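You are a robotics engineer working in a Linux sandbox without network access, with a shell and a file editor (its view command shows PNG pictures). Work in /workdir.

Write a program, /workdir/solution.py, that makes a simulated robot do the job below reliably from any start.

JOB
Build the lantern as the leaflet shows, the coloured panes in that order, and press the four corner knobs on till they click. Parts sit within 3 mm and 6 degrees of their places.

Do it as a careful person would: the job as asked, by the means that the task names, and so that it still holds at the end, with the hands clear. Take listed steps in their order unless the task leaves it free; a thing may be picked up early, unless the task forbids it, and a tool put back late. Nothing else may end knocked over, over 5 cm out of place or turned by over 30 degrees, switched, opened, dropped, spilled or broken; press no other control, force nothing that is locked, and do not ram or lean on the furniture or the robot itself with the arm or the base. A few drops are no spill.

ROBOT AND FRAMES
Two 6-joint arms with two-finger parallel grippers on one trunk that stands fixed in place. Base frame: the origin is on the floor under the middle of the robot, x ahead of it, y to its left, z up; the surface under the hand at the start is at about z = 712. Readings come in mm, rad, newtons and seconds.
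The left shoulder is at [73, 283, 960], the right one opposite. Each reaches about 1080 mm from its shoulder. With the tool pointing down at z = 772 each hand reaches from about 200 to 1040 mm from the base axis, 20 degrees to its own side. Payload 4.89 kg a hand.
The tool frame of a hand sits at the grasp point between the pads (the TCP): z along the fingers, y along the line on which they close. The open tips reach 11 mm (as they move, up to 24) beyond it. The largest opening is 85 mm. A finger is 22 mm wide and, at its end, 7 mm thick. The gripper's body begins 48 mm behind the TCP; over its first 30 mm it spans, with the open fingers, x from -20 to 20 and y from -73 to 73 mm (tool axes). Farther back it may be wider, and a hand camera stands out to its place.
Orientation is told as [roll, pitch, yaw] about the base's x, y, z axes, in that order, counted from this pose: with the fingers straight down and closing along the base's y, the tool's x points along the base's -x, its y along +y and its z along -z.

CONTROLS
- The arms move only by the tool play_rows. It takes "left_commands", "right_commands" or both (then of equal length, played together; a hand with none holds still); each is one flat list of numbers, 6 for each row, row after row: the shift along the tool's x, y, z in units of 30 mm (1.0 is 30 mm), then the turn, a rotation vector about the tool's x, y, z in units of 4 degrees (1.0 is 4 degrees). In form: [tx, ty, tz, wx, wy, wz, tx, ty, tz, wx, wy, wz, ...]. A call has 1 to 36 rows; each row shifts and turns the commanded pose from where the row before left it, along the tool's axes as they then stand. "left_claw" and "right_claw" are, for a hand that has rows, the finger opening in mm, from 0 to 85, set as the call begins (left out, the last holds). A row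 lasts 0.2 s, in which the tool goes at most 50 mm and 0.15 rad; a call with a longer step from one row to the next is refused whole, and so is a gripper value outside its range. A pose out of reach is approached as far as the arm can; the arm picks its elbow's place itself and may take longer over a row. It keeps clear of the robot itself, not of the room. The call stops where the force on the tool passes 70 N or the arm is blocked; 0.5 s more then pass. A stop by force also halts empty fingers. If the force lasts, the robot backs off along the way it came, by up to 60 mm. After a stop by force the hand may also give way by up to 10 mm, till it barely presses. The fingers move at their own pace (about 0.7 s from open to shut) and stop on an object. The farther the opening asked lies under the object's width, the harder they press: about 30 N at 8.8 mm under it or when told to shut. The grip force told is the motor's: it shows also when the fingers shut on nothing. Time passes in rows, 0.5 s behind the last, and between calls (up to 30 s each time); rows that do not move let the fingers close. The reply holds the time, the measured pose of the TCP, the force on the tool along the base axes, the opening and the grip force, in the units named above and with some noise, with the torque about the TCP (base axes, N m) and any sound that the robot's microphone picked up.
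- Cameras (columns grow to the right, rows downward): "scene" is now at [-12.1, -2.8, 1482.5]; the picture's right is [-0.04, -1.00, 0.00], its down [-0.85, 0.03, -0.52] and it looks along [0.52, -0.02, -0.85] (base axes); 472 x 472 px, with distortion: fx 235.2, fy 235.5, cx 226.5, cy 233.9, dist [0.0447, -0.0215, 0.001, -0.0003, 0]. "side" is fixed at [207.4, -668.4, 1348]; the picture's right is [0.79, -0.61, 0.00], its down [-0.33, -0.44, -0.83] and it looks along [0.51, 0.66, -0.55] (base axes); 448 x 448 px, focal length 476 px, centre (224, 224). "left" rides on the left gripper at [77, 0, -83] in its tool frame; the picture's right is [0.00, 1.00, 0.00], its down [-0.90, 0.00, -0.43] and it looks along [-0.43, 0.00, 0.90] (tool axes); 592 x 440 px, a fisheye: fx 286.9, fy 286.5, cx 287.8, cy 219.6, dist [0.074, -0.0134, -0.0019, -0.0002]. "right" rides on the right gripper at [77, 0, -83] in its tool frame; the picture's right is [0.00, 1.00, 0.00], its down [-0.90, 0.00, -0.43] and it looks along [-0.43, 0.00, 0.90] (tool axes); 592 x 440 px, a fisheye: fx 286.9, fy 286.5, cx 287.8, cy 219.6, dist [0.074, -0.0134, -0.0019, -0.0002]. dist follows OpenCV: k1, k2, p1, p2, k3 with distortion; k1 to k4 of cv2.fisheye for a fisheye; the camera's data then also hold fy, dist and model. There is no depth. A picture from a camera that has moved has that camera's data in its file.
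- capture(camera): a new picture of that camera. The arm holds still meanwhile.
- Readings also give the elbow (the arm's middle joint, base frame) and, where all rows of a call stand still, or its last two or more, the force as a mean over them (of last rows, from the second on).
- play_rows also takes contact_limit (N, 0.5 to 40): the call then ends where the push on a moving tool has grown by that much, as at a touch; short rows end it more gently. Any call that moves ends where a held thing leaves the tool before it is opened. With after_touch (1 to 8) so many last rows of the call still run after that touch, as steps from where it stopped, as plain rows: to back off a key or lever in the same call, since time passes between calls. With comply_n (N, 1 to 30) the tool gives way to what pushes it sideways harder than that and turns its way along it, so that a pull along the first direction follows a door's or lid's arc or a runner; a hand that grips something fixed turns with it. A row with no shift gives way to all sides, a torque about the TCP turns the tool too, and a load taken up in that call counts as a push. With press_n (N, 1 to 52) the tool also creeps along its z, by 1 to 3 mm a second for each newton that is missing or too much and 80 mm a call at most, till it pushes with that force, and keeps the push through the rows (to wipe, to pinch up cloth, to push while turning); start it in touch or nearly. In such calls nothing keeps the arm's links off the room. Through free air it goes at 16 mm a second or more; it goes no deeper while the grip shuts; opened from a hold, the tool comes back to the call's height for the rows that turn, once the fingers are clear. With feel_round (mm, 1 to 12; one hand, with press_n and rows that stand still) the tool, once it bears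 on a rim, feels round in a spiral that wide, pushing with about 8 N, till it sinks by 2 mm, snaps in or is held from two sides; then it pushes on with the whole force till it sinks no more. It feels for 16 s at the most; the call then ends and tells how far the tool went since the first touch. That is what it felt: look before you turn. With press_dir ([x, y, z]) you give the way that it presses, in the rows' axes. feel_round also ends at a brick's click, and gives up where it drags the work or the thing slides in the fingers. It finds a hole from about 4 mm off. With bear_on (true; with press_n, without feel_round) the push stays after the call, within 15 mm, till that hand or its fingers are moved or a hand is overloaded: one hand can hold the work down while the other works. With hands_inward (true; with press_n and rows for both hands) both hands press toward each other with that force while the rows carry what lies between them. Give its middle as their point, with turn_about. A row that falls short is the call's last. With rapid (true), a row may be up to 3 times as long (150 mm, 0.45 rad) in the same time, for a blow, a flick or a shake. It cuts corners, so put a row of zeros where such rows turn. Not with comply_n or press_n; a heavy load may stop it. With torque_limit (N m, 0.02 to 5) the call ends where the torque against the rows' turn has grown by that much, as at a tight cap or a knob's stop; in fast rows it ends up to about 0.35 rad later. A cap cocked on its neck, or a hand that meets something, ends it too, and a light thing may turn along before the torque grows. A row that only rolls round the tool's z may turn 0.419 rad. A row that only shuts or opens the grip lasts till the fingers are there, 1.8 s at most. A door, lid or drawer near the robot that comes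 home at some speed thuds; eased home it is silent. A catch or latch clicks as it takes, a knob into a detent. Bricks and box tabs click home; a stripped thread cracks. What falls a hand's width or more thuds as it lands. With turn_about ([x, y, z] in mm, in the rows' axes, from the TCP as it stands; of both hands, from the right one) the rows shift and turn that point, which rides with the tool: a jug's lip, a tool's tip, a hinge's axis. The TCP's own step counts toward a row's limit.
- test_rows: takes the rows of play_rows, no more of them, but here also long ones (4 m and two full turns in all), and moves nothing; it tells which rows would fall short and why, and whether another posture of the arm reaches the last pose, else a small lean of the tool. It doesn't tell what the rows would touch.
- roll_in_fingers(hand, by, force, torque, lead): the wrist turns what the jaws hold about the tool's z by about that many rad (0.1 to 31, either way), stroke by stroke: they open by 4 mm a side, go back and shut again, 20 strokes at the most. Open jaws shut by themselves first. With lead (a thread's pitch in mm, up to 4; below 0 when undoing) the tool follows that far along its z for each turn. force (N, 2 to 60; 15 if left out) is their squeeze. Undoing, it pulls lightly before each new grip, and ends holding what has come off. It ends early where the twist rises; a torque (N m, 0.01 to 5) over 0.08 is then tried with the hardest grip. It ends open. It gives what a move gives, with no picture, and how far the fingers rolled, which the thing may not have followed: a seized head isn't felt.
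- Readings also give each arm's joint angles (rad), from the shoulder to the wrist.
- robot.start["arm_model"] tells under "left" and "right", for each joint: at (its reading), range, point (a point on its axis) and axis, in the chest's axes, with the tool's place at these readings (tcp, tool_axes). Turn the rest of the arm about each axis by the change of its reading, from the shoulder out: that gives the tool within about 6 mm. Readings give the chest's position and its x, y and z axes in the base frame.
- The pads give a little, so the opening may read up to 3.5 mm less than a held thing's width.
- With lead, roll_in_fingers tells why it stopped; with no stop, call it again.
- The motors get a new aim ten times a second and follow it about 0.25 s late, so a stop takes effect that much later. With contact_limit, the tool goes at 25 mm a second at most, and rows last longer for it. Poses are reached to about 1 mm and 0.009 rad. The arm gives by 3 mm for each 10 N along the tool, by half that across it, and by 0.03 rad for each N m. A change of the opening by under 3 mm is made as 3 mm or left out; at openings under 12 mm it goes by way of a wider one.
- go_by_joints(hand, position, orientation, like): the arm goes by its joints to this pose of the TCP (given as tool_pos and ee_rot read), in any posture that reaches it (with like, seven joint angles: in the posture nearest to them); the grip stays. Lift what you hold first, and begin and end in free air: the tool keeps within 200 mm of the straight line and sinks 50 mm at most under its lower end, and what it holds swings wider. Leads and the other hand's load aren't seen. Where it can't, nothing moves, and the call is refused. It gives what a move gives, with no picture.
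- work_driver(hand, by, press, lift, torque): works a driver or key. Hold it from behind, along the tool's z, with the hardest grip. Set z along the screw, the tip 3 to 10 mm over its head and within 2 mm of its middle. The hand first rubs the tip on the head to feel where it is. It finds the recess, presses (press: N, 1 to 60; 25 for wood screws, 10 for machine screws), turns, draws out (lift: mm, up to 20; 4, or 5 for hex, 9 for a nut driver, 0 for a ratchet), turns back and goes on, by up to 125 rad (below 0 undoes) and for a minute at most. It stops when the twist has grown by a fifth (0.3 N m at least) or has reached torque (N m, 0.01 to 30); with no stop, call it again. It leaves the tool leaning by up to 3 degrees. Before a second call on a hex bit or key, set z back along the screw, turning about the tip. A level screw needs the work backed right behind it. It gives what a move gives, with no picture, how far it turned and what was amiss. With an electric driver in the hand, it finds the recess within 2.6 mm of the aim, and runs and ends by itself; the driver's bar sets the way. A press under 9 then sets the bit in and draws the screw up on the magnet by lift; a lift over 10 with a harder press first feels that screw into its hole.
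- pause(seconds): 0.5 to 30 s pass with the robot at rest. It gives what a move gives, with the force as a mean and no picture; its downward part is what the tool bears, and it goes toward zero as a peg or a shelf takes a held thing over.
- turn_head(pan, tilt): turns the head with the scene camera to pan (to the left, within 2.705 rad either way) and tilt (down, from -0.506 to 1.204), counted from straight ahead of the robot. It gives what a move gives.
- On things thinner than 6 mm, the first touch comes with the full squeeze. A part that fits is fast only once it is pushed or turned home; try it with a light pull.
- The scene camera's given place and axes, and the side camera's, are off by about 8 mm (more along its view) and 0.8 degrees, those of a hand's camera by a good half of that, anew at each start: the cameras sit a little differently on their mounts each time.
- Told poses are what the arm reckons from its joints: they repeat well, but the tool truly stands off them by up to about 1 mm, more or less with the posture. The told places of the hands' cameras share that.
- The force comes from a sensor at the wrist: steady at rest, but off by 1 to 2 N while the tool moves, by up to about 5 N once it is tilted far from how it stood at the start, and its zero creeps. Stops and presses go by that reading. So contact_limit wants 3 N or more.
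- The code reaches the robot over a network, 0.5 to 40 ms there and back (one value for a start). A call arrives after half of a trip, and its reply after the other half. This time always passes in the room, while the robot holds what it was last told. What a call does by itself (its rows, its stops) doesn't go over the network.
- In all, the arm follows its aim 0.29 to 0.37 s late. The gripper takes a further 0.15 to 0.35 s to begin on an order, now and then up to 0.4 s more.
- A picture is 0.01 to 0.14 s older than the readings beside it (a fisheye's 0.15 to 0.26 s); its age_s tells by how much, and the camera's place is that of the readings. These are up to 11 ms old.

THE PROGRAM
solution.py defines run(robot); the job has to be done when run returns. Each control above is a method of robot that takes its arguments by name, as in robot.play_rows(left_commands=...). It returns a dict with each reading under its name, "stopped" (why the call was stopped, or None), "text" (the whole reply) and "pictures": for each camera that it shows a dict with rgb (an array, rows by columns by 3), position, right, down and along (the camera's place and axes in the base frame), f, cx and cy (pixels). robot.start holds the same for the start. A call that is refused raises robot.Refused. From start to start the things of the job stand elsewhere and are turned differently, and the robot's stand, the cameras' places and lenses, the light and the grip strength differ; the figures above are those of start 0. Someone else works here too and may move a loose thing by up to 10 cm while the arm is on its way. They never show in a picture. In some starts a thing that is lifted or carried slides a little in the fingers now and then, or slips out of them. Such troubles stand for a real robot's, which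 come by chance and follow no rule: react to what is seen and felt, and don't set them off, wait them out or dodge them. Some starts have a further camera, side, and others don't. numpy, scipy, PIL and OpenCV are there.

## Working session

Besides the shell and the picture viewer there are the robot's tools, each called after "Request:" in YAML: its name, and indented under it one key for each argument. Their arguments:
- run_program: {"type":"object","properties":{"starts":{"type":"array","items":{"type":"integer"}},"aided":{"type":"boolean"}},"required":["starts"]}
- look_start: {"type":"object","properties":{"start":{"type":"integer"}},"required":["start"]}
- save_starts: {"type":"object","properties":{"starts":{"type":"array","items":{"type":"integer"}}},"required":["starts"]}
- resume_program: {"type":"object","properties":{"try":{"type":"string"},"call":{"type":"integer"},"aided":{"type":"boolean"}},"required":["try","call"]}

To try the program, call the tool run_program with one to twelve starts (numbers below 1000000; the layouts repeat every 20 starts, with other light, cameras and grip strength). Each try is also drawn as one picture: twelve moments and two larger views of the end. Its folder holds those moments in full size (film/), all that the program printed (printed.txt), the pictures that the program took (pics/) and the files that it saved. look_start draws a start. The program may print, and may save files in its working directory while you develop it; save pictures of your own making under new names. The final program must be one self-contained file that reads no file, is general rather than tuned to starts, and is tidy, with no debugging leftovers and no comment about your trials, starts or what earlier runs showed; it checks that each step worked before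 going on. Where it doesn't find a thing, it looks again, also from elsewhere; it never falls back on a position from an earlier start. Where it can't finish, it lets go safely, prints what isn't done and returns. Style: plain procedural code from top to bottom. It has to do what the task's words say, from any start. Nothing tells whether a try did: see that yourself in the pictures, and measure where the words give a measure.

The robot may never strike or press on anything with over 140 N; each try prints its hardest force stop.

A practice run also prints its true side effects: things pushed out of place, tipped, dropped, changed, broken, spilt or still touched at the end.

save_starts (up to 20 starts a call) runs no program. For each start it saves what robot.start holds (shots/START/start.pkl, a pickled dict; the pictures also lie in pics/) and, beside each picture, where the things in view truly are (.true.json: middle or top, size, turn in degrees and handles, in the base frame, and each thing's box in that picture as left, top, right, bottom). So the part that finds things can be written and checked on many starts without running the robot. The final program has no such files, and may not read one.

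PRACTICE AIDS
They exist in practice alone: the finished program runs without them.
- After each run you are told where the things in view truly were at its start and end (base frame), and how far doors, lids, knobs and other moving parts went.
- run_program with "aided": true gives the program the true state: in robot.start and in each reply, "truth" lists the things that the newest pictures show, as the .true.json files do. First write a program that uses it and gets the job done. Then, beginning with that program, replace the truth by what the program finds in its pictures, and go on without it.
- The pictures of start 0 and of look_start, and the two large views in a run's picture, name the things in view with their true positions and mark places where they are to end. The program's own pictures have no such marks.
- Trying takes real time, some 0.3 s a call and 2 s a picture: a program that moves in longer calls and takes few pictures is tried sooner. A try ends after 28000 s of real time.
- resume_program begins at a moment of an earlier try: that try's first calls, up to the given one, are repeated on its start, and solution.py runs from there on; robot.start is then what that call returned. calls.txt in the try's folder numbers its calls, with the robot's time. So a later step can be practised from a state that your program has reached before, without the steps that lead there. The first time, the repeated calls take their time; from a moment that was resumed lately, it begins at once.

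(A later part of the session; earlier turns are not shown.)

```bash
cd /workdir && cat src/55_plan.py src/60_survey.py
```

```text
# ---------------------------------------------------------------- choosing hand, grasp and way

# centres: points to put between the pads; depths: how far the tips may reach below them; aside: how far from the pads'
# middle they may lie; the part's width, and the jaws' opening round it and on it; turns about the part's z and
# pitches about the closing line that it may be taken at.
Grip = namedtuple("Grip", "centres depths aside width opening shut turns pitches")
HALVES, QUARTERS, ALL_ROUND, SLANTS = (0, 180), range(0, 360, 90), range(0, 360, 15), range(-50, 51, 5)
GRIPS = {
    "post": Grip([(0, 0, 76)], (20,), 0, 18.0, 38, 0, QUARTERS, (0, 10, -10, 20, -20)),
    "pane": Grip([(0, 0, 72)], (18,), 0, 3.0, 24, 0, HALVES, (0, 10, -10)),
    "frame": Grip([(0, 44, 4.5)], (10, 3.5), 0, 32.0, 54, 0, QUARTERS, (0,)),
    "light": Grip([(0, 0, 12)], (6,), 6, 38.0, 54, 36, ALL_ROUND, (0, 12, -12, 24, -24)),
    "knob": Grip([(0, 0, 10.5)], (8.5, 6), 6, 19.0, 32, 0, ALL_ROUND, (0, 12, -12, 24, -24, 34, -34)),
    "roof": Grip([(0, 0, 43)], (18.5,), 0, 20.0, 44, 0, ALL_ROUND, (0,)),
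}
FALLEN_GRIPS = {
    "post": Grip(block((0,), (0,), (76, 60, 44)), (8, 6.5), 6, 18.0, 32, 0, HALVES, SLANTS),
    "pane": Grip(block((0,), (0,), (68, 22, 56, 34)), (8, 0), 8, 85.0, 85, 76, (90, 270), SLANTS),
    "light": Grip([(0, 0, 10)], (12,), 3, 38.0, 54, 36, HALVES, SLANTS),
    "knob": Grip([(0, 0, 10.5)], (8, 6.5), 6, 19.0, 32, 0, HALVES, SLANTS),
    "roof": Grip([(0, 0, 42)], (8, 6.5), 6, 20.0, 40, 0, HALVES, SLANTS),
}
WRIST_BULK = np.array(circle(55, -30, count=10) + circle(25, -58, count=5))
MAP_CORNER, MAP_CELLS = np.array([200.0, -850.0]), (500, 850)
TRAVEL_FLOOR = TABLE_Z + 75     # nothing travels level lower than this


@lru_cache(maxsize=None)
def hand_points(*widths):
    """Points all over the hand at some openings, in the tool frame."""
    housing = [turned_solid([(41, -88), (41, -230)]), block((20, 99), (-17, 17), (-78, -122)),
               block((-58, -20), (-19, 19), (-78, -122)), block((-20, 20), (-40, 40), (-47, -60))]
    pieces = housing + [piece for width in widths for piece in gripper_solids(width)]
    return np.array([point for piece in pieces for point in surface_points(piece)])


def height_maps(without=None):
    """The heights of all that stands on the table, widened by a small and by a comfortable margin."""
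    things = [carry(world.board, square(1, 0) * np.r_[BOARD, 0])]
    things += [carry(part.pose, piece.corners) for part in world.parts if part is not without and not part.hand
               for piece in SHAPES[part.kind].solids]
    heights = np.full(MAP_CELLS, TABLE_Z, np.float32)
    for corners in sorted(things, key=lambda corners: corners[:, 2].max()):
        hull = cv2.convexHull(np.round((corners[:, :2] - MAP_CORNER)[:, ::-1] / CELL * 16).astype(np.int32))
        cv2.fillConvexPoly(heights, hull, float(corners[:, 2].max()), shift=4)
    cells = np.dstack([*np.indices(MAP_CELLS) * CELL + MAP_CORNER[:, None, None], np.zeros(MAP_CELLS)])
    behind, aside, _ = carry(inverse(upright(the("base").pose)), cells).transpose(2, 0, 1)
    leaflet = np.where((behind > 100) & (np.abs(aside) < 214), np.minimum(TABLE_Z + 22 + 1.7 * (behind - 100), 990), 0)
    backing = np.where((behind > 125) & (np.abs(aside) < 240), np.minimum(TABLE_Z + 10 + 1.7 * (behind - 125), 990), 0)
    wall = np.where(behind > 270, 1400, 0)
    heights = np.maximum.reduce([heights, leaflet, backing, wall]).astype(np.float32)
    return [cv2.dilate(heights, cv2.getStructuringElement(cv2.MORPH_ELLIPSE, (size, size))) for size in (3, 9)]


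def headroom(heights, points):
    cells = np.clip(np.round((points[:, :2] - MAP_CORNER) / CELL).astype(int), 0, np.array(MAP_CELLS) - 1)
    return float(np.min(points[:, 2] - heights[cells[:, 0], cells[:, 1]]))


def clearance(hand, tool, points, heights):
    """How far a hand and its wrist are above all that is under them."""
    wrist = (wrist_joints(hand, tool)[:, None] + WRIST_BULK).reshape(-1, 3)
    return min(headroom(heights, carry(tool, points)), headroom(heights, wrist) - 10)


def effort(hand, tool, points, maps, rise):
    """How awkward a pose is for a hand that comes to it from above; infinite if it cannot be taken."""
    tilt = tilt_of(tool @ TOOL_DOWN)
    if tilt > 66 or abs(yaw_of(tool)) > 150:
        return np.inf
    reach = stretch(hand, tool)
    if reach > MAX_STRETCH or stretch(hand, shifted(tool, z=rise)) > MAX_STRETCH + 8:
        return np.inf
    if clearance(hand, tool, points, maps[0]) < 0.3:
        return np.inf
    return (0.15 * max(0, reach - 750) + 0.2 * tilt + 0.01 * max(0, tilt - 35) ** 2
            + 4 * (clearance(hand, tool, points, maps[1]) < 0.3) + 0.015 * abs(yaw_of(tool) - bearing(hand, tool[:3, 3])))


def grip_of(part):
    return (FALLEN_GRIPS if has_fallen(part) else GRIPS)[part.kind]


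def grasps_of(part):
    """Each way to take a part: its drawback, and the pad centre and the tool as poses in the part's frame."""
    grip = grip_of(part)
    for turn, (rank, point), pitch, depth in itertools.product(grip.turns, enumerate(grip.centres), grip.pitches, grip.depths):
        up = (part.pose @ pose(yaw=turn))[2]
        tipped = np.degrees(np.arctan2(up[0], up[2])) if has_fallen(part) else 0
        centre = pose(yaw=turn) @ pose(point, pitch=tipped + pitch) @ TOOL_DOWN
        aside = np.clip(pitch / 5, -grip.aside, grip.aside)
        beyond = min(depth, (depth - (11 - abs(aside)) * np.sin(np.radians(abs(pitch)))) / np.cos(np.radians(pitch)))
        yield grip.depths[0] - depth + rank, centre, centre @ pose((aside, 0, beyond - fingertip(grip.width)))


def resting(part):
    """A part's pose between the fingers, which right it where it only leans a little."""
    return upright(part.pose) if tilt_of(part.pose) < 4.5 else part.pose


def plan(part, goals):
    """The easiest hand, grasp and goal for bringing a part to one of some goals, or None."""
    maps, grip = height_maps(part), grip_of(part)
    points = hand_points(grip.width, grip.opening)
    rise = 50 if has_fallen(part) or part.kind in ("knob", "roof") else 135
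    options = [(drawback + effort(hand, resting(part) @ tool, points, maps, 130), hand, centre, tool)
               for drawback, centre, tool in grasps_of(part) for hand in HANDS]
    best = SimpleNamespace(cost=np.inf)
    for cost, hand, centre, tool in sorted(options, key=lambda option: option[0]):
        for index, goal in enumerate(goals if cost < best.cost else ()):
            total = cost + effort(hand, goal @ tool, points, maps, rise)
            if total < best.cost:
                best = SimpleNamespace(cost=total, hand=hand, grip=grip, centre=centre, tool=tool, goal=index)
    return best if best.cost < np.inf else None


def held_by(hand):
    return next((part for part in world.parts if part.hand == hand), None)


def travel(hand, goal, claw=None):
    """Goes straight up, across above everything in the way, and straight down to a pose."""
    start, load = world.aim[hand], held_by(hand)
    points = hand_points(round(width_of(hand)), round(width_of(hand) if claw is None else claw))
    if load:
        points = np.vstack([points, carry(load.pose, part_points(load.kind))])
    heights = np.maximum(height_maps()[1] + 12, TRAVEL_FLOOR)
    level = max(start[2, 3], goal[2, 3])
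    level -= min(0, *(headroom(heights, carry(tool, points)) for tool in path(at_height(start, level), at_height(goal, level), 8)))
    if level > start[2, 3] + 1 and not move(hand, at_height(start, level), 25):
        return False
    if level < goal[2, 3] + 1:
        return move(hand, goal, claw=claw, rest=1)
    return move(hand, at_height(goal, level), claw=claw) and move(hand, goal, 25, rest=1)


def park(hand):
    place = pose((450, 500 if hand == "left" else -500, 1000)) @ TOOL_DOWN
    if apart(world.aim[hand], place) > 5:
        travel(hand, place)


def call_up(hand):
    """Makes room for a hand."""
    park("right" if hand == "left" else "left")


def viewpoint(hand, target, yaw, height, lean=0.0, towards=0.0, ahead=20.0):
    """A tool pose at a height from which the camera sees a target, `ahead` degrees off the fingers' line."""
    tool = pose(yaw=towards, pitch=-lean) @ pose(yaw=yaw - towards) @ TOOL_DOWN
    camera = carry(tool, world.mount[hand][:3, 3])
    ray = tool[:3, :3] @ (-np.sin(np.radians(ahead)), 0, np.cos(np.radians(ahead)))
    tool[:3, 3] = target - camera + ray * (height + camera[2] - target[2]) / ray[2]
    return tool


def look_at(hand, target, yaw, height, lean=0.0, towards=None, ahead=20.0, claw=85):
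    """A picture of a target, from as much higher and with as much more lean as room and reach need; None if it cannot."""
    towards = bearing(hand, target) if towards is None else towards
    heights = height_maps()[1]
    for lift, more in itertools.product((0, 30, 60), (0, 8, 16, 24, 32)):
        tool = viewpoint(hand, target, yaw, height + lift, lean + more, towards, ahead)
        if stretch(hand, tool) < MAX_STRETCH and abs(yaw) < 150 and clearance(hand, tool, hand_points(claw), heights) > 10:
            call_up(hand)
            return look(hand) if travel(hand, tool, claw) else None
    return None


# ---------------------------------------------------------------- getting to know the table

OVERVIEWS = ((20, 1000, 0), (-30, 975, 55), (110, 975, 0), (40, 975, -45))


def begin(robot):
    world.robot, world.reply, world.parts, world.sounds = robot, robot.start, [], ""
    world.aim, world.shoulder, world.told_mount, world.mount, world.board_colour = {}, {}, {}, {}, {}
    for hand in HANDS:
        world.aim[hand] = tool_of(hand)
        world.shoulder[hand] = np.add(robot.start["chest position"], robot.start["arm_model"][hand]["point"][0])
        world.told_mount[hand] = inverse(tool_of(hand)) @ camera_pose(robot.start["pictures"][hand])
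        world.mount[hand] = world.told_mount[hand]


def find_board(views):
    """Finds the board that the kit is laid out on; tells whether the pictures show it."""
    found = patches(views, "board", (0,), (pose((650, 0, 0)), np.array([400, 750])))
    if not found or found[0][1][0] < 250 or found[0][1][1] < 80:
        return False
    world.board = pose(found[0][0][:3, 3], wrap(yaw_of(found[0][0]) + 90, 180))
    return True


def measure_board(views):
    board = new_part("board", world.board)
    best_pose(views, board, [board.pose], shifts(spread_of(12, 2), spread_of(12, 2)))
    fit(views, [loose([board], (5, 5, 0.1, 0.01, 0.01, 1))], spans=(4, 3, 2, 2))
    note('board', P(world.board), P(board.pose), match(views, board))
    world.board = board.pose


def work_area():
    """The board and a wide margin round it, short of the leaflet behind."""
    return world.board @ pose((-60, 0, 0)), BOARD + (100, 160)


def overview(back=20.0, height=1000.0, swing=0.0):
    """Pictures of the whole board from high up, two by each hand."""
    views = []
    for hand, aside in (("left", 150), ("right", -260), ("left", 350), ("right", -50)):
        place = pose(world.board[:3, 3] + (-back, aside, 0), swing if hand == "left" else -swing) @ TOOL_DOWN
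        if move(hand, at_height(place, height), claw=85, rest=1):
            views.append(look(hand))
    return views


def calibrate(hand, far_views):
    """Finds how the camera really sits on the hand, from pictures of the base at different attitudes."""
    base = the("base")
    ahead = bearing(hand, base.pose[:3, 3])
    stances = ((0, 0, ahead), (ahead + 70, 12, ahead), (ahead, 22, ahead + 60), (ahead, 22, ahead - 60), (ahead - 70, 12, ahead))
    views = [look_at(hand, base.pose[:3, 3], yaw, 875, lean, towards, 22) for yaw, lean, towards in stances]
    views, seen = [view for view in views if view], []
    for view in views:
        guess = new_part("base", base.pose)
        best_pose([view], guess, [base.pose], shifts(spread_of(20, 2), spread_of(20, 2), spread_of(16, 4)))
        fit([view], [loose([guess], (10, 10, 10, 2, 2, 3))])
        if match([view], guess) > 0.5:
            seen.append((view, inverse(eye(view)) @ guess.pose))
    if len(seen) < 3:
        raise Unfinished(f"the {hand} camera could not be calibrated on the base")

    def disagreement(steps):
        place, mount = base.pose @ small_move(steps[:6]), world.told_mount[hand] @ small_move(steps[6:])
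        gaps = [step_between(place, view.tool @ mount @ relative) * (1, 1, 1, 60, 60, 60) for view, relative in seen]
        return np.concatenate([*gaps, 0.3 * steps[6:] / MOUNT_SPREAD])

    steps = least_squares(disagreement, np.zeros(12), loss="soft_l1").x
    base.pose, world.mount[hand] = base.pose @ small_move(steps[:6]), world.told_mount[hand] @ small_move(steps[6:])
    views = [view for view, _ in seen] + [view for view in far_views if view.hand == hand]
    level = at_height(upright(base.pose), BOARD_Z + BASE_HEIGHT)
    groups = [loose([base], (5, 5, 1, 0.2, 0.2, 2), level), loose([new_part("pads", np.eye(4), hand)], [1e-3] * 6)]
    fit(views, groups, spans=(5, 5, 4, 3, 2, 2), mount_too=True)
    note('calibrated', hand, len(seen), D(world.told_mount[hand], world.mount[hand]), P(base.pose))
    return views[:1]


def survey():
    """Finds the board, calibrates both cameras on the base and finds the parts."""
    views = [make_view(hand, world.robot.start["pictures"][hand]) for hand in HANDS]
    for x in (None, 550, 700):
        for hand, y in (("left", 200), ("right", -300)) if x else ():
            move(hand, pose((x, y, 1050)) @ TOOL_DOWN, rest=1)
            views.append(look(hand))
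        if find_board(views):
            break
    else:
        raise Unfinished("the board is not in sight")
    for stance in OVERVIEWS:
        views += overview(*stance)
        find_board(views)
        find(views, "base", work_area())
        if parts_named("base"):
            break
    else:
        raise Unfinished("the lantern's base is not in sight")
    the("base").built = True
    for hand in HANDS[::-1]:
        views += calibrate(hand, views)
    find_board(views)
    measure_board(views)
    stops = the("base").holder
    stops.pose = the("base").pose
    for name in KIT:
        add_missing(name, views)
    for name in KIT:
        search(name)


def add_missing(name, views):
    if is_missing(name):
        find(views, name, (world.board, BOARD - 8) if name == "post" else work_area())


def nearest_hand(point):
    return min(HANDS, key=lambda hand: np.linalg.norm(point - world.shoulder[hand]))


def inspect(name, place):
    """Looks closely, from three sides, at a place where a part may lie in any attitude."""
    spot = at_height(place, BOARD_Z + 10)[:3, 3]
    hand = nearest_hand(spot)
    yaws = [bearing(hand, spot) + swing for swing in (70, 0, -70)]
    views = [view for yaw in yaws if (view := look_at(hand, spot, yaw, 845, 8, yaw, 24))]
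    for i, view in enumerate(views): keep(f'{name}_i{i}', view)
    area = (pose(spot, yaw_of(world.board)), np.array([130, 130]))
    if len(views) > 1:
        find_close(views, name, area)


def search(name):
    """Looks over the table, from ever different places, until all parts of a name are known."""
    for stance in OVERVIEWS:
        if is_missing(name):
            for hand in HANDS:
                park(hand)
            views = overview(*stance)
            for i, view in enumerate(views): keep(f'{name}_o{i}', view)
            for other in KIT:
                add_missing(other, views)
            for place, _ in stray_patches(views, name, work_area()):
                if is_missing(name):
                    inspect(name, place)
```

```bash
cd /workdir && cat src/70_handle.py src/80_steps.py
```

```text
# ---------------------------------------------------------------- measuring

def measure_loose(views, part, reach, any_way_up=False):
    """Measures a part that is not yet built in; tells whether it is really there."""
    starts = [part.pose] if has_fallen(part) else upright_poses(part)
    if any_way_up:
        middle = carry(part.pose, middle_of(part.kind))
        starts += fallen_poses(part.kind, middle) + [laid(part.kind, middle, 0, 0)]
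    score = home_in(views, part, starts, reach)
    note(' loose', part.name, round(score, 2), P(part.pose), tilt_of(part.pose))
    return score > 0.33


def measure_held(view, part, grasp):
    """Measures how a part sits in the fingers now; tells whether it is still there.

    It is taken to have slid along the fingers at most, unless the picture clearly shows more.
    """
    before, pivot = part.pose, grasp.centre
    give = np.array({"light": (0.7, 0.5, 0.7, 2, 2, 0.1), "knob": (0.3, 0.3, 0.6, 0.7, 0.7, 0.1),
                     "roof": (0.7, 0.5, 0.7, 1.5, 1.5, 3)}.get(part.kind, (0.5, 0.3, 0.6, 0.4, 0.4, 0.4)))
    turns = [before @ pose(yaw=turn) for turn in (spread_of(12, 2) if part.kind == "roof" else (0,))]
    results = []
    for across, swings, slack, handicap in (((0,), (0,), 1, 0), (spread_of(4, 1), spread_of(15, 1.5), 3, 0.25 if part.kind == "knob" else 0.08)):
        moves = [slide @ pose(pitch=swing) for slide in shifts(across, (0,), np.arange(-8, 22, slack / 2)) for swing in swings]
        best_pose([view], part, turns, pivot @ np.array(moves) @ inverse(pivot))
        unmoved = np.linalg.norm(step_between(before @ pivot, part.pose @ pivot)[:3]) < 1.8 and part.kind != "roof" and slack == 1
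        fit([view], [loose([part], slack * give, before if unmoved else None, pivot)], spans=(4, 3, 2, 2, 2))
        results.append((match([view], part) - handicap, part.pose))
    score, part.pose = max(results, key=lambda result: result[0])
    score *= min(1.0, tint_share([view], part) / 0.4)
    note(' held', part.name, round(score, 2), [r[0] for r in results], D(inverse(grasp.tool) @ pivot, part.pose @ pivot))
    return score > 0.25


def measure_fixture(view, fixture):
    """Measures an empty holder, or the base and all that is built on it in one."""
    before = fixture.pose
    if fixture.built:
        parts, level = built_parts(), at_height(upright(before), BOARD_Z + BASE_HEIGHT - 0.5)
    else:
        parts, level = [fixture], None
        best_pose([view], fixture, [before], shifts(spread_of(4, 1), spread_of(4, 1)), world.parts)
    fit([view], [loose(parts, (1.0, 1.0, 0.7, 0.15, 0.15, 0.4), level)], world.parts, spans=(4, 3, 2, 2))
    note(' lantern', D(before, parts[0].pose), P(parts[0].pose), [round(match([view], part, world.parts), 2) for part in parts])


# ---------------------------------------------------------------- taking a part

def nudge(hand, x=0.0, y=0.0, z=0.0, step=5.0, **options):
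    return move(hand, shifted(world.aim[hand], x, y, z), step, **options)


def line_up(hand, goal, **options):
    """Moves to a pose and takes out what is left sideways, in the whole millimetres that the arm can do."""
    if not move(hand, goal, 5, **options):
        return False
    miss = np.round(goal[:2, 3] - tool_of(hand)[:2, 3])
    return not miss.any() or nudge(hand, *miss)


def hover_over(part, goals):
    """Brings a hand above a part, measures the part from there and returns a grasp that suits it, or None."""
    for _ in range(3):
        grasp, planned_for = plan(part, goals), part.pose
        if grasp is None:
            return None
        note('take', part.name, grasp.hand, round(grasp.cost, 1), P(resting(part) @ grasp.tool @ TOOL_DOWN), '->', P(goals[grasp.goal] @ grasp.tool @ TOOL_DOWN))
        call_up(grasp.hand)
        if not travel(grasp.hand, shifted(resting(part) @ grasp.tool, z=65), grasp.grip.opening):
            return None
        grasp.views = [look(grasp.hand)]
        keep(part.name + '_h', grasp.views[0])
        if not measure_loose(grasp.views, part, 8, part.kind == "knob") or grip_of(part) is not grasp.grip:
            return None
        change = step_between(planned_for, part.pose)
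        if np.linalg.norm(change[:3]) < 8 and np.linalg.norm(change[3:]) < np.radians(8):
            return grasp
    return None


def straddle(hand, tool):
    """Gets the wide open fingers round a pane that is hardly narrower than they are apart.

    One finger goes down beside it first and pushes it along, while the other comes down over the far edge.
    """
    finger = pose(carry(tool, (0, 42.6, fingertip(85))), yaw_of(tool))

    def stance(aside, lean, up):
        return finger @ pose((0, aside, up), roll=-lean) @ inverse(finger) @ tool

    move(hand, stance(3, 6, 6), 3)
    move(hand, stance(3, 6, -4), 0.8, contact_limit=4)
    floor = carry(tool_of(hand), (0, 42.6, fingertip(85)))[2] - finger[2, 3]
    note('  straddle', floor, force_on(hand))
    for aside, lean in ((-2, 6), (-3, 3), (-4, 1), (-5, 0)):
        move(hand, stance(aside, lean, floor + 0.7), 1, contact_limit=20)
        note('  straddle', D(tool, tool_of(hand)), force_on(hand))
    nudge(hand, z=-2, step=0.5, contact_limit=10)
    note('  straddle', D(tool, tool_of(hand)), force_on(hand))


def take(part, goals):
    """Picks a part up in a way that suits one of the goals; returns the grasp, or None if it was not taken."""
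    grasp = hover_over(part, goals)
    if grasp is None:
        return None
    hand, grip = grasp.hand, grasp.grip
    move(hand, at_height(resting(part) @ grasp.tool, world.aim[hand][2, 3]))
    if move(hand, shifted(resting(part) @ grasp.tool, z=14 if grip.width == 85 else 12), 5, rest=1, contact_limit=8):
        views = grasp.views + [look(hand)]
        keep(part.name + '_g', views[1])
        if evidence(views[1:], part) > 0.15 and measure_loose(views, part, 3):
            tool = resting(part) @ grasp.tool
            if grip.width == grip.opening:
                straddle(hand, tool)
            else:
                line_up(hand, shifted(tool, z=6))
                if not move(hand, at_height(world.aim[hand], tool[2, 3]), 2, contact_limit=6):
                    nudge(hand, z=1)
            x, _, z = carry(inverse(tool_of(hand)), tool[:3, 3])
            width = set_claw(hand, grip.shut, 4)
            note(' gripped', width, world.reply[hand + "_finger_force"], force_on(hand), x, z)
            if abs(width - grip.width + 0.5) < 2.5:
                grasp.origin, grasp.holder = resting(part), part.holder
                if part.holder and part.kind != "frame":
                    part.holder.pose = at_height(grasp.origin, part.holder.pose[2, 3])
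                part.hand, part.holder, part.pose = hand, None, pose((x, 0, z)) @ inverse(grasp.tool)
                nudge(hand, z=26, step=4)
                return grasp
            set_claw(hand, grip.opening)
    nudge(hand, z=65, step=20)
    return None


# ---------------------------------------------------------------- placing a part

# How far above its seat a part begins to enter, and how far off it may be there.
SEATS = {"post": (TENON, 0.5), "light": (4, 1.2), "pane": (POST_HEIGHT, 0.6), "frame": (16, 1.8), "knob": (7, 0.7),
         "roof": (PLUG, 1.0), "stand": (TENON, 0.7), "rack": (20, 0.7)}


def offset_from(goal, part):
    """How far a held part is from a goal, along the axes of the base frame."""
    return (tool_of(part.hand) @ part.pose)[:3, 3] - goal[:3, 3]


def bring_over(part, grasp, fixture, seat, entry):
    """Carries a part to just above its seat, measuring both on the way; tells whether it is still held."""
    hand = grasp.hand
    travel(hand, shifted(fixture.pose @ seat @ grasp.tool, z=entry + 34))
    for height in (entry + 14, entry + 4):
        view = look(hand)
        there = measure_held(view, part, grasp)
        keep(part.name + '_a', view)
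        if not there:
            return False
        measure_fixture(view, fixture)
        move(hand, shifted(fixture.pose @ seat @ inverse(part.pose), z=height), 5, rest=1, contact_limit=6)
    return True


def feel_in(part, goal, entry, play):
    """Lowers a held part until it has entered its seat, trying the likeliest places round the measured one."""
    hand = part.hand
    errors = np.array(block(spread_of(3.5, 0.14), spread_of(3.5, 0.14), (0,)))
    along, across = (errors @ tool_of(hand)[:3, :2]).T
    errors, steps = errors[:, :2], np.array(block(range(-5, 6), range(-5, 6), (0,)))[:, :2]
    belief = np.exp(-(along / 0.7) ** 2 - (across / 0.5) ** 2) + 0.04 * np.exp(-(along / 2.0) ** 2 - (across / 1.2) ** 2)

    def fits(place):
        return np.exp(-(np.abs(errors - place).max(axis=1) / (play + 0.15)) ** 3)

    move(hand, shifted(goal @ inverse(part.pose), z=entry + 2.5), 5, contact_limit=6)
    for _ in range(7):
        here = offset_from(goal, part)
        step = max(steps, key=lambda step: belief @ fits(here[:2] + step))
        if step.any():
            nudge(hand, *step)
        free = nudge(hand, z=entry - 5 - here[2], step=0.8, contact_limit=5)
        if entry - 3.5 < offset_from(goal, part)[2] < entry - 0.8:
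            note('  half', offset_from(goal, part) - (0, 0, entry))
            free = nudge(hand, z=entry - 5 - offset_from(goal, part)[2], step=0.8, contact_limit=9)
        reached = offset_from(goal, part)
        note('  probe', step, free, reached - (0, 0, entry), force_on(hand), D(goal, tool_of(hand) @ part.pose)[3:])
        if reached[2] < entry - 3.2:
            return True
        belief *= 1 - 0.9 * fits(reached[:2])
        nudge(hand, z=3)
    return False


def slide_home(part, goal):
    """Lowers a part that has entered its seat until it bears; where it binds, the hand gives way sideways."""
    hand = part.hand
    for limit in (8, 10, 14, 18):
        if offset_from(goal, part)[2] > 6:
            nudge(hand, z=4 - offset_from(goal, part)[2], step=3, contact_limit=limit)
        free = nudge(hand, z=-offset_from(goal, part)[2] - 3.5, step=1, contact_limit=limit - 4)
        note(' seated', free, offset_from(goal, part), force_on(hand))
        if offset_from(goal, part)[2] < {"pane": 3.5, "knob": 4.2}.get(part.kind, 2.2):
            return True
        push = force_on(hand)[:2]
        nudge(hand, *np.sign(push) * (np.abs(push) > 2.5), z=1)
    return False


def let_go(part, grasp):
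    part.pose, part.hand = tool_of(grasp.hand) @ part.pose, None
    set_claw(grasp.hand, grasp.grip.opening)
    nudge(grasp.hand, z=50, step=15, rest=1)


def insert(part, grasp, fixture, seat):
    """Brings a held part into its seat on the base or in a holder and lets go; tells whether it got there.

    The hand keeps a part that will not go in.
    """
    entry, play = SEATS[part.kind if fixture.built else fixture.kind]
    for _ in range(3):
        if not bring_over(part, grasp, fixture, seat, entry):
            note('LOST', part.name, width_of(grasp.hand))
            let_go(part, grasp)
            return False
        goal = fixture.pose @ seat
        if feel_in(part, goal, entry, play) and (slide_home(part, goal) or not fixture.built):
            let_go(part, grasp)
            return True
        nudge(grasp.hand, z=entry + 10 - offset_from(goal, part)[2], step=4)
    return False


def set_down(part, grasp, goal):
    """Lowers a held part onto a place until it touches, and lets go."""
    if travel(grasp.hand, shifted(goal @ grasp.tool, z=18)):
        nudge(grasp.hand, z=-32, step=1.2, contact_limit=4)
    note('  down', offset_from(goal, part), force_on(grasp.hand))
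    let_go(part, grasp)


def turns_of(place, turns):
    return [place @ pose(yaw=turn) for turn in turns]


def clear_spots(part):
    """Some spots on the board with room for a part, the roomiest and handiest first."""
    heights, size = height_maps(part)[1], np.ptp(part_points(part.kind), axis=0).max()
    rings = [np.array(circle(radius, 1, count=40)) for radius in np.arange(1, size / 2 + 70, 7)]
    spots = carry(world.board, block(np.arange(size / 2 - 125, 60, 25), range(-300, 301, 25), (0,)))
    rooms = [7 * sum(itertools.takewhile(bool, (headroom(heights, spot + ring) > 0 for ring in rings))) for spot in spots]
    ranked = sorted(zip(rooms, spots), key=lambda item: 0.15 * np.hypot(item[1][0] - 520, item[1][1]) - item[0])
    chosen = []
    for room, spot in ranked:
        if room > size / 2 + 15 and all(np.linalg.norm(spot - other) > 60 for other in chosen):
            chosen.append(spot)
    return chosen[:5]


def put_in_holder(part, grasp, holder, seat):
    """Stands a held post or pane in a holder; one that will not go in is laid down on the board."""
    if insert(part, grasp, holder, seat):
        part.pose, part.holder = holder.pose, holder
        return True
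    if part.hand:
        lying = [laid(part.kind, spot, heading, 90) for spot in clear_spots(part) for heading in range(0, 360, 45)]
        maps, points = height_maps(), hand_points(grasp.grip.opening)
        set_down(part, grasp, min(lying, key=lambda place: effort(grasp.hand, shifted(place @ grasp.tool, z=8), points, maps, 50)))
    return False


def upright_places(part, spots, tipped):
    """Where a fallen part can be stood up: pairs of a free holder, or else None, and a pose."""
    if part.kind not in HOLDERS:
        return [(None, shifted(laid(part.kind, spot, heading, tipped), z=8)) for spot in spots for heading in range(0, 360, 30)]
    seats = turns_of(np.eye(4), QUARTERS if part.kind == "post" else HALVES)
    if part.kind == "pane":
        seats += turns_of(pose((0, 0, PANE_HEIGHT), roll=180), HALVES)
    return [(holder, holder.pose @ seat) for holder in free_holders(part.kind) for seat in seats]


def right_up(part):
    """Stands a fallen part up, or else lays it where and how that can be done next; tells whether it stands in a holder."""
    spots = clear_spots(part)
    for tipped in (0, 15):
        places = upright_places(part, spots, tipped)
        goals = [goal for _, goal in places]
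        if plan(part, goals):
            grasp = take(part, goals)
            holder, goal = places[grasp.goal] if grasp else (None, None)
            if holder:
                return put_in_holder(part, grasp, holder, inverse(holder.pose) @ goal)
            if grasp:
                set_down(part, grasp, goal)
            return False
    for spot, heading in itertools.product(spots, (90, 270, 135, 225, 180)):
        place = laid(part.kind, spot, heading, TIPPED[part.kind][0][0])
        known, part.pose = part.pose, place
        onward = plan(part, [goal for _, goal in upright_places(part, [spot], 0)])
        part.pose = known
        if onward and plan(part, [shifted(place, z=5)]):
            note('relay', part.name, P(place))
            if grasp := take(part, [shifted(place, z=5)]):
                set_down(part, grasp, place)
            return False
    note('NOWAY', part.name, P(part.pose))
    return False


def move_nearer(part, goals):
    """Carries an upright part that no hand can bring to its goals in one go to a clear spot from which one can."""
    for spot in clear_spots(part):
        place = laid(part.kind, spot, 0, 0)
        stations = turns_of(place, GRIPS[part.kind].turns)
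        if plan(new_part(part.name, place), goals) and plan(part, stations):
            note('relay', part.name, P(place))
            if grasp := take(part, stations):
                set_down(part, grasp, stations[grasp.goal])
            return


def sits_right(hand, part, seat):
    """Whether a part that was let go is seen on its seat, from the hand's place or from two more."""
    base, dropped_at = the("base"), part.pose
    middle = carry(base.pose @ seat, np.mean(LOOKS[part.kind].core, axis=0))
    for swing in (None, 60, -60):
        view = look(hand) if swing is None else look_at(hand, middle, bearing(hand, middle) + swing, 930, ahead=24)
        if view:
            if swing is not None:
                measure_fixture(view, base)
            part.pose, part.built = base.pose @ seat, True
            fit([view], [loose([part], (1, 1, 1, 1, 1, 2))], world.parts)
            score, miss = evidence([view], part), step_between(base.pose @ seat, part.pose)
            note(' check', part.name, round(score, 2), D(base.pose @ seat, part.pose))
            keep(part.name + '_c', view)
            part.pose, part.built = base.pose @ seat, score > 0.4 and np.linalg.norm(miss[:3]) < 2.5
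            if part.built:
                return True
    part.pose = dropped_at
    return False


def build_in(part, seats):
    """Takes an upright part to one of some seats; tells whether it sits there."""
    goals = [the("base").pose @ seat for seat in seats]
    if part.kind not in ("post", "pane") and not plan(part, goals):
        move_nearer(part, goals)
    grasp = take(part, goals)
    if grasp is None:
        return False
    if insert(part, grasp, the("base"), seats[grasp.goal]):
        return sits_right(grasp.hand, part, seats[grasp.goal])
    if part.hand and part.kind in ("post", "pane"):
        put_in_holder(part, grasp, grasp.holder, np.eye(4))
    elif part.hand:
        set_down(part, grasp, grasp.origin)
    return False


def look_again(part):
    """Forgets a part that is no longer where it was known to be, and looks for it round that place."""
    world.parts = [other for other in world.parts if other is not part]
    inspect(part.name, part.pose @ pose(middle_of(part.kind)))


def install(name, choose):
    """Builds in one part of a name; `choose` names a part and its seats, as poses in the frame of the base."""
    for _ in range(10):
        search(name)
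        spare = [part for part in parts_named(name) if not part.built]
        if not spare:
            raise Unfinished(f"no {name} is to be seen")
        part = next((part for part in spare if has_fallen(part)), None)
        if part:
            if not right_up(part):
                look_again(part)
            part.grooves_read = False
            continue
        part, seats = choose(spare)
        if build_in(part, seats):
            return part
        note('AGAIN', name)
        look_again(part)
    raise Unfinished(f"a {name} would not go into its place")


# ---------------------------------------------------------------- the leaflet's steps

PANE_SIDES = {"blue pane": 0, "green pane": -90, "yellow pane": 180, "red pane": 90}
FRAME_TOP = POST_HEIGHT + FRAME_HEIGHT


def vacant(seats, name):
    taken = [part.pose for part in built_parts() if part.name == name]
    return [seat for seat in seats if all(apart(the("base").pose @ seat, place) > 20 for place in taken)]


def read_grooves(posts):
    """A close look at some posts from three sides, to see which way their grooves face."""
    middle = np.mean([post.pose[:3, 3] for post in posts], axis=0) + (0, 0, 50)
    hand = nearest_hand(middle)
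    views = [view for yaw in (60, 0, -60) if (view := look_at(hand, middle, yaw, 880, 12, yaw, 24))]
    for i, view in enumerate(views): keep(f'groove{i}', view)
    for post in 2 * posts if views else ():
        measure_loose(views, post, 5)
        turn_to_grooves(views, post)
        post.grooves_read = True


def next_post(posts):
    """Pairs posts and corners so that all can be reached with the grooves facing inwards; far corners go first."""
    unread = [post for post in posts if not post.grooves_read]
    if unread:
        read_grooves(unread)
    seats = vacant([pose((x, y, 0), 90 * quarter) for quarter, (x, y) in enumerate(CORNERS)], "post")
    plans = [[plan(post, [the("base").pose @ seat]) for seat in seats] for post in posts]
    costs = np.array([[option.cost if option else 1e3 for option in row] for row in plans])
    pairs = zip(*linear_sum_assignment(costs))
    post, seat = min(pairs, key=lambda pair: (costs[pair] == 1e3, 0.1 * posts[pair[0]].pose[0, 3] - seats[pair[1]][0, 3]))
    return posts[post], [seats[seat]]


def next_knob(knobs):
    """The knob farthest from the robot, while there are still most corners to choose from."""
    corners = vacant([pose((x, y, FRAME_TOP)) for x, y in CORNERS], "knob")
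    return max(knobs, key=lambda knob: knob.pose[0, 3]), [seat for corner in corners for seat in turns_of(corner, ALL_ROUND)]


def only(seat, turns):
    return lambda parts: (parts[0], turns_of(seat, turns))


def has_clicked():
    return world.sounds.rfind("snap") > world.sounds.rfind("pop")


def press_knob(knob):
    """Presses a knob down with the shut fingertips, harder and harder until it clicks."""
    top = carry(knob.pose, (0, 0, KNOB[-1][1]))
    stances = [(hand, pose(top, bearing(hand, top), -lean) @ TOOL_DOWN @ pose((0, 0, -fingertip(0))))
               for lean in (0, 8, 16) for hand in sorted(HANDS, key=lambda hand: apart(world.aim[hand], knob.pose))]
    hand, tool = next((hand, tool) for hand, tool in stances if stretch(hand, shifted(tool, z=25)) < MAX_STRETCH)
    call_up(hand)
    travel(hand, shifted(tool, z=25), 0)
    for _ in range(2):
        line_up(hand, shifted(tool, z=7), rest=2, contact_limit=8)
        nudge(hand, z=-12, step=1, contact_limit=4)
        for force in (12, 20, 28, 36, 44, 52):
            nudge(hand, rest=5, press_n=force, press_dir=(-tool[2, :3]).tolist())
            note('  press', force, tool_of(hand)[:3, 3] - tool[:3, 3], force_on(hand))
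            if has_clicked():
                break
        nudge(hand, z=25, step=8)
        if has_clicked():
            return True
    return False


def build():
    for _ in CORNERS:
        install("post", next_post)
    mark('posts')
    install("light", only(pose((0, 0, -4)), ALL_ROUND))
    mark('light')
    for name, side in PANE_SIDES.items():
        install(name, only(pose(yaw=side) @ pose((0, CORNER, 0)), (0, 180)))
    mark('panes')
    install("frame", only(pose((0, 0, POST_HEIGHT)), QUARTERS))
    mark('frame')
    for _ in CORNERS:
        world.sounds = ""
        if not press_knob(install("knob", next_knob)):
            raise Unfinished("a knob did not click")
    mark('knobs')
    install("roof", only(pose((0, 0, FRAME_TOP)), QUARTERS))
    mark('roof')


def run(robot):
    begin(robot)
    try:
        survey()
        mark('survey')
        build()
        print("The lantern is built.")
    except Unfinished as reason:
        print("Not finished:", reason)
        note('UNFINISHED', reason)
    for hand in HANDS:
        park(hand)
```

```bash
cd /workdir && cat dev/hook.py dev/droptest.py dev/build.sh dev/resume.sh dev/sum.py dev/f.sh dev/ed.py; cat dev/off.py; ls; ls runs* 2>/dev/null | tail -20
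```

```text
# ---- dev hooks
import pickle, os, time, traceback
np.set_printoptions(precision=2,suppress=True,linewidth=200)
LOG=open('log.txt','w')
CALLS=[0]
def note(*a):
    print(f"[{CALLS[0]}]",*[round(float(x),2) if isinstance(x,(float,np.floating)) else [round(float(y),2) for y in x] if isinstance(x,list) and x and isinstance(x[0],(float,np.floating)) else x for x in a],file=LOG,flush=True)
def P(T):
    r,p,y=Rotation.from_matrix(T[:3,:3]).as_euler('xyz',degrees=True); return np.round(np.r_[T[:3,3],r,p,y],1)
def D(a,b):
    s=step_between(a,b); return np.round(np.r_[s[:3],np.degrees(s[3:])],2)
def state(): return {k:v for k,v in vars(world).items() if k not in('robot','reply')}
def keep(name,view):
    v=SimpleNamespace(**{**vars(view),'image':None,'flow':None,'hues':None,'tints':{}})
    pickle.dump((v,state()),open(f"k{CALLS[0]:03d}_{name.replace(' ','_')}.pkl",'wb'))
def mark(name):
    note('MARK',name,'t',world.reply['t'],'cpu',round(time.process_time()))
    pickle.dump(state(),open(f'state_{name}.pkl','wb'))
class Spy:
    def __init__(s,r): s.r=r; s.start=r.start; s.Refused=r.Refused
    def __getattr__(s,n):
        f=getattr(s.r,n)
        def g(**k):
            CALLS[0]+=1
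            o=f(**k)
            extra={a:b for a,b in o.items() if a not in s.start and not any(w in a for w in('joints allow','mean force','mean torque','stopped','text'))}
            if n!='capture' and (extra or (o['stopped'] and 'contact_limit' not in k)): note('  !!',str(o['stopped'])[:150],str(extra)[:200])
            return o
        return g
_run=run
def run(robot):
    robot=Spy(robot)
    if 'RESUME' in globals():
        world.robot,world.reply=robot,robot.start
        vars(world).update(pickle.loads(RESUME)); CALLS[0]=RESUME_CALL
        resumed()
    else: _run(robot)
# dev only: lets parts fall on purpose to practise picking them up again
TRUTH=[[]]
_look=look
def look(hand):
    o=world.robot.capture(camera=hand); TRUTH[0]=o.get('truth',TRUTH[0])
    return make_view(hand,o['pictures'][hand])
def tell(name,near):
    key=name.replace(' pane',' resin').replace('light','tea light').replace('post','lantern post')
    T=TRUTH[0]; T=T.get('things',T) if isinstance(T,dict) else T
    c=[t for t in T if key in t['name']]
    if c:
        t=min(c,key=lambda t:np.linalg.norm(np.array(t['centre'])-near)); note('TRUE',name,t['centre'],t['yaw'],t['tilt'])
def drop_test(name,rng):
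    part=[p for p in parts_named(name) if not p.built]; part=part[rng.integers(len(part))]
    if not has_fallen(part):
        grasp=take(part,[shifted(upright(part.pose),z=100)])
        if not grasp: note('SKIP',name); return
        up=rng.uniform(0,100); nudge(grasp.hand,z=up,step=25)
        if up>50 and part.kind not in('post','pane') or up>85:
            d=unit(the('base').pose[:3,3]-world.aim[grasp.hand][:3,3])*rng.uniform(0,60)
            nudge(grasp.hand,d[0],d[1],step=25)
        tool=world.aim[grasp.hand]
        move(grasp.hand,pose(rng.uniform(-25,25,3)*(1,1,0))@tool@pose(pitch=rng.uniform(-25,25)*(1+2*(part.kind not in('post','pane','frame')))*(up>30)),10)
        part.pose,part.hand=tool_of(grasp.hand)@part.pose,None
        set_claw(grasp.hand,70); note('DROPPED',name,up,P(part.pose)); nudge(grasp.hand,z=40,step=20)
        look_again(part)
    for _ in range(5):
        search(name)
        part=next((p for p in parts_named(name) if has_fallen(p)),None)
        if is_missing(name): note('RESULT missing',name); KIT[name]-=1; return
        if part is None: note('RESULT up',name); return
        mid=carry(part.pose,middle_of(part.kind)); note('EST',mid,tilt_of(part.pose)); tell(name,mid)
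        if not right_up(part): look_again(part)
    note('RESULT gave up',name)
    part=next((p for p in parts_named(name) if has_fallen(p)),None)
    if part: part.name='lost '+part.kind; KIT[name]-=1
def _run(robot):
    begin(robot); survey(); mark('survey')
    rng=np.random.default_rng(int(abs(robot.start['left_tool_pos'][0]*1000)))
    for i,name in enumerate(SEQ):
        drop_test(name,rng); mark(f'd{i}')
#!/bin/bash
cd /workdir; cat src/[0-9]*.py "$@" > solution.py; python3 -m py_compile solution.py && wc -l solution.py
#!/bin/bash
# usage: resume.sh run_dir mark file_with_resumed
cd /workdir
call=$(grep "MARK $2 " runs/$1/log.txt | head -1 | sed 's/\[\([0-9]*\)\].*/\1/')
python3 - <<P > /tmp/r.py
print(open('dev/hook.py').read()); print("RESUME =",repr(open('runs/$1/state_$2.pkl','rb').read())); print("RESUME_CALL = $call"); print(open('$3').read())
P
dev/build.sh /tmp/r.py; echo call $call
import sys,re,glob
for d in sorted(glob.glob(f'/workdir/runs/{sys.argv[1]}_start*'),key=lambda d:int(d.split('start')[1])):
    L=open(d+'/log.txt').read().split('\n'); out=[];n=0;sl=0;hs=[];again=0
    for l in L:
        m=re.match(r'\[(\d+)\] +(\S+) ?(.*)',l)
        if not m: continue
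        c,k,r=m.groups()
        if k=='take': n=0;hs=[];sl=0;se=0;hand=r.split(' left')[0]!=r
        if k=='probe': n+=1
        if k=='seated': se+=1
        if k=='held':
            hs.append(float(re.search(r' (-?\d\.\d+) ',' '+r).group(1))); sl=[float(x) for x in r.split('[')[-1].strip(' ]').split()]
        if k=='check':
            name=r.split(' 0')[0].split(' -0')[0]; sc=re.search(r'-?\d\.\d+',r).group(0)
            big=f" slid{np_}" if (np_:=[round(x,1) for x in sl] if sl and (max(map(abs,sl[:3]))>2 or max(map(abs,sl[3:]))>3) else '') else ''
            out.append(f"{name[:2]}{'L' if hand else 'R'}:{n}{'s%d'%se if se>1 else ''}{'(h%.2f)'%min(hs) if hs and min(hs)<.45 else ''}{'(c'+sc+')' if float(sc)<.5 else ''}{big}")
        if k=='press': f=r.split()[0]
        if k=='!!' and 'snap' in r: out.append('snap')
        elif k=='!!': out.append(f'!!{c}:'+r[:70])
        if k in('AGAIN','LOST','UNFINISHED','relay'): out.append(f'{k}@{c} {r}')
        if k=='MARK' and 'roof' in r: out.append('DONE '+c+' '+r[5:])
    print(d.split('start')[1]+':',' '.join(out))
f(){ awk -F'[][]' -v a=${2:-0} -v b=${3:-9999} '$2>=a && $2<=b' runs/$1/log.txt | grep -v -E "${4:-lantern|grooves}" | sed 's/  */ /g; s/\[ /[/g; s/\. / /g' | cut -c1-170; }
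def sub(f,a,b):
    f='/workdir/src/'+f; s=open(f).read(); assert s.count(a)==1,(f,a,s.count(a)); open(f,'w').write(s.replace(a,b))
def cut(f,start,end,b):
    """replace from start up to (not including) end"""
    f='/workdir/src/'+f; s=open(f).read(); assert s.count(start)==1,(f,start,s.count(start))
    i=s.index(start); j=s.index(end,i+1) if end else len(s); open(f,'w').write(s[:i]+b+s[j:])
import glob,pickle,json,os,sys,time
for _f in sorted(glob.glob('/workdir/src/[0-9]*.py')): exec(compile(open(_f).read(),_f,'exec'))
def note(*a): pass
def keep(*a): pass
np.set_printoptions(precision=2,suppress=True,linewidth=170)
STARTS=[0,3,5,6,10,11,13,18,19]
def truth(s):
    th={}
    for f in glob.glob(f'/workdir/shots/{s%20}/pics/*.true.json'):
        for t in json.load(open(f))['things']: th[(t['name'],tuple(t['centre']))]=t
    return list(th.values())
def true_of(s,name): return [t for t in truth(s) if name in t['name']]
def true_B(s):
    f=true_of(s,'frame')[0]['centre']; return np.array([f[0]+115,f[1]+170,734.])
def view_from(d):
    world.reply=dict(world.reply); world.reply[d['hand']+'_width']=d['width']
    return make_view(d['hand'],d['pic'])
def load(s):
    st=pickle.load(open(f'/workdir/shots/{s}/start.pkl','rb'))
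    begin(SimpleNamespace(start=st))
    V={'L':make_view('left',st['pictures']['left']),'R':make_view('right',st['pictures']['right'])}
    for k,d in pickle.load(open(glob.glob(f'/workdir/runs/01[01]_start{s}/views.pkl')[0],'rb')).items(): V[k]=view_from(d)
    return V
def draw(view,parts,others=(),sc=3,box=None,fingers=False,text='',gain=1.0,pad=15):
    px=[project(view,carry(place_in(view,p),outline(view,p,others)[0])) for p in parts]
    allp=np.vstack(px) if px else np.zeros((0,2))
    if box is None: box=[*(allp.min(0)-pad),*(allp.max(0)+pad)] if len(allp) else [0,0,592,440]
    x0,y0,x1,y1=[int(v) for v in np.clip(box,0,[592,440,592,440])]
    im=cv2.resize(np.clip(view.image[y0:y1,x0:x1,::-1]*gain,0,255).astype(np.uint8),None,fx=sc,fy=sc,interpolation=cv2.INTER_CUBIC)
    f=lambda p:tuple(np.round((p-(x0,y0)+.5)*sc-.5).astype(int).tolist())
    for q,c in zip(px,itertools.cycle([(0,255,0),(255,255,0),(255,0,255)])):
        for p in q: cv2.circle(im,f(p),0 if sc<4 else 1,c,-1)
    if fingers:
        for s_ in view.fingers:
            h=cv2.convexHull(project(view,carry(view.tool,s_.corners)).astype(np.float32))[:,0]
            cv2.polylines(im,[np.array([f(p) for p in h])],True,(0,0,255),1)
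    im=np.ascontiguousarray(im[::-1,::-1]); cv2.putText(im,text,(3,14),0,.5,(0,255,255),1)
    return im
def sheet(ims,cols,out='/workdir/view/a.png',maxw=1900):
    H=max(i.shape[0] for i in ims);W=max(i.shape[1] for i in ims)
    ims=[np.pad(i,((0,H-i.shape[0]),(0,W-i.shape[1]),(0,0))) for i in ims]
    while len(ims)%cols: ims.append(ims[0]*0)
    im=np.vstack([np.hstack(ims[i:i+cols]) for i in range(0,len(ims),cols)])
    if im.shape[1]>maxw: im=cv2.resize(im,None,fx=maxw/im.shape[1],fy=maxw/im.shape[1],interpolation=cv2.INTER_AREA)
    cv2.imwrite(out,im)
def P(T):
    r,p,y=Rotation.from_matrix(T[:3,:3]).as_euler('xyz',degrees=True); return np.round(np.r_[T[:3,3],r,p,y],2)
def D(a,b):
    s=step_between(a,b); return np.round(np.r_[s[:3],np.degrees(s[3:])],2)
def load_cal(s):
    V=load(s); m=pickle.load(open('/workdir/dev/mounts.pkl','rb'))
    for h in HANDS: world.mount[h]=m[s,h]
    return V
def old(f,hand,width=85.2):
    p=pickle.load(open('/workdir/runs/'+f+'.pkl','rb'))
    return view_from(dict(hand=hand,pic=p,width=width))
def hand_of(f):
    p=pickle.load(open('/workdir/runs/'+f+'.pkl','rb')); return 'left' if abs(p['cx']-287.8)<.05 and abs(p['f']-286.9)<.05 and abs(p['cy']-219.6)<.05 else '?'
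def kept(f):
    v,st=pickle.load(open(f if f.startswith('/') else glob.glob('/workdir/runs/'+f+'*')[0],'rb'))
    vars(world).update(st)
    if 'holders' in st:
        for p in list(world.parts):
            p.holder=None
            if p.kind in HOLDERS and not p.hand and (p.kind=='base' or not p.built): p.holder=holder_of(p)
    v.image=v.rgb.astype(np.float32); v.tints={}; return v
def refinger(v,w): v.fingers=[solid(s) for s in gripper_solids(w)]
def grasp_of(part):
    best=min(grasps_of(part.kind),key=lambda g:np.linalg.norm(step_between(inverse(g[2]),part.pose)*[.1,.1,.1,57,57,57])+.01*g[0])
    return SimpleNamespace(centre=best[1],tool=best[2],hand=part.hand)
def loud():
    global note
    def note(*a): print(*[round(float(x),2) if isinstance(x,(float,np.floating)) else np.round(x,2) if isinstance(x,list) else x for x in a])
__pycache__
dev
pics
runs
shots
solution.py
src
start0
truth_list.py
view
011_start11
011_start13
011_start18
011_start19
011_start3
011_start5
011_start6
012_start18
013_start0
014_start0
015_start0
015_start10
016_start10
017_start10
018_start0
018_start10
018_start13
018_start3
019_start1
019_start19
```

```bash
cd /workdir && grep -h MISS runs/019_*/log.txt | cut -c1-260 | head -20; python3 dev/sum.py 018; . dev/f.sh; f 019_start1 45 200 | head -70
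```

```text
[168] MISS left [-1.28  2.95  4.1  -0.51  0.63 -0.31] 443, -3.491]
[220] MISS left [-3.79  2.18  4.7  -0.69  0.   -0.23] 316, -2.618]
[245] MISS left [-3.49  0.98  4.1  -0.69  0.   -0.17] 316, -2.618]
[263] MISS right [-3.1  -3.1   0.1  -0.4   0.12 -0.4 ] 491, -2.443]
[264] MISS left [-5.35 -0.51  3.4  -0.35 -0.51 -0.52] of: [4.189, -1.745]
[287] MISS right [-2.9  -3.9   0.9  -0.51  0.29 -0.4 ] chest position: [0.0, 0.0, 959.9]
[288] MISS left [-3.49  1.88  4.8  -0.69  0.12 -0.57] 316, -2.618]
[306] MISS left [-1.84  3.09  3.8  -0.4   0.4  -0.31] hest position: [0.1, -0.1, 959.9]
[323] MISS right [-3.8  -2.3   1.4  -0.69  0.29 -0.69] 491, -2.443]
[324] MISS left [-2.88  3.43  3.1  -0.63 -0.11 -0.49] of: [3.142, -2.793]
0: poL:1 poL:1 poL:2 poL:1 liR:1 blR:1 grR:1 slid[0.5, -0.1, 10.8, 0.1, -0.2, -0.1] AGAIN@220 yellow pane yeR:1 reR:1 slid[3.5, 0.1, 1.7, 0.2, -0.4, -0.1] AGAIN@282 frame frL:1 knL:1 snap knL:1 snap AGAIN@381 knob !!403:stopped in row 5 (right hand): the held thing left the tool; the comma LOST@404 knob 0.0 AGAIN@406 knob AGAIN@520 knob AGAIN@635 knob AGAIN@750 knob AGAIN@773 knob UNFINISHED@773 a knob would not go into its place
3: poR:4 poR:5 poR:2 poL:10 liR:1 AGAIN@329 blue pane AGAIN@432 blue pane AGAIN@547 blue pane AGAIN@682 blue pane AGAIN@810 blue pane !!832:stopped in row 5 (right hand): the held thing left the tool; the comma LOST@833 blue pane 0.0 AGAIN@835 blue pane UNFINISHED@835 a blue pane would not go into its place
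10: poL:1 poL:1 poR:13 poL:2 liR:1 blR:1 grR:1 yeR:1 reR:1 frR:1 knL:1 snap knL:1 snap AGAIN@400 knob knR:1 snap knL:1 snap roR:1 DONE 499 t 815.5 cpu 82
13: !!23:None {'left hand out of reach, approached as far as the arm can': 'row poR:1 AGAIN@68 post poL:2 !!121:stopped in row 7 (left hand): the held thing left the tool; the comman LOST@122 post 0.0 AGAIN@124 post AGAIN@156 post AGAIN@188 post AGAIN@220 post AGAIN@252 post AGAIN@284 post UNFINISHED@284 a post would not go into its place
[47] DROPPED post 26.31 [834.8 303.8 782.4 -0.1 0 0.3]
[55] stray post [848.5 306.1] [22.21 14.89] 0.22 [842.1 312.9 739.7 177.9 88 100 ] 92.04
[55] stray post [867.1 369.1] [24.1 13.29] 0.16 [866.8 387.3 741.4 164.4 88.4 54.9] 91.54
[55] stray post [867.1 203.6] [25.38 9.26] 0.19 [856.1 276.8 735.1 -64.8 88.1 -149.8] 89.19
[80] stray post [732.9 -5.9] [19 17.] 0.02 [737.7 6.2 730.8 -4.6 78 175.3] 78.03
[130] stray post [852.7 279.2] [66.98 28.31] 0.27 [835.7 306.3 738.7 73.8 88.5 3.2] 89.6
[130] stray post [847 431.8] [30 29.34] 0.08 [806.4 439.4 724.2 108.9 85.1 19.2] 91.59
[130] stray post [790.1 353 ] [37.2 16.42] 0.09 [798.6 431.1 724.5 135.5 87.3 41 ] 91.91
[158] stray post [854.1 315.5] [31.32 20.08] 0.25 [835.5 302 750.8 179.6 78.7 -159 ] 101.28
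[158] stray post [824.7 422.1] [51.01 19.13] 0.07 [831.8 394.2 721.3 -76.8 87.8 13.7] 89.5
[158] stray post [792.7 362.3] [27.93 24.58] 0.1 [797.6 436.9 725.5 133.9 86.3 39.9] 92.53
[165] stray post [771.4 362.5] [29 29.] 0.07 [725.9 350.9 741.1 -143.4 77.4 -152.2] 100.05
[168] MISS left [-1.28 2.95 4.1 -0.51 0.63 -0.31] 443, -3.491]
[189] stray post [743.1 -7.4] [18.09 4.46] 0.02 [740.1 0.2 737.9 32.2 88.7 -152.8] 88.88
[195] stray post [793.4 -533.9] [79.67 77.32] 0.09 [765.9 -486.5 736.9 174.3 79.7 73.8] 100.25
[195] stray post [869.1 -432 ] [32 17.] 0.12 [841.3 -345.3 750.2 -168.7 78 116.2] 101.77
[195] stray post [686.4 -655.6] [18.08 8.43] 0.04 [681.5 -643.7 732.7 -10.9 77.2 -101.1] 77.4
[195] RESULT missing post
[195] MARK d0 t 393.6 cpu 112
[195] take blue pane right 2.5 [760.7 -356.1 796.8 0 0 89.8] -> [760.7 -356.1 896.8 0 0 89.8]
[198] loose blue pane 0.69 [759.9 -357.3 718 -1.7 1.1 90.1] 2.02
```

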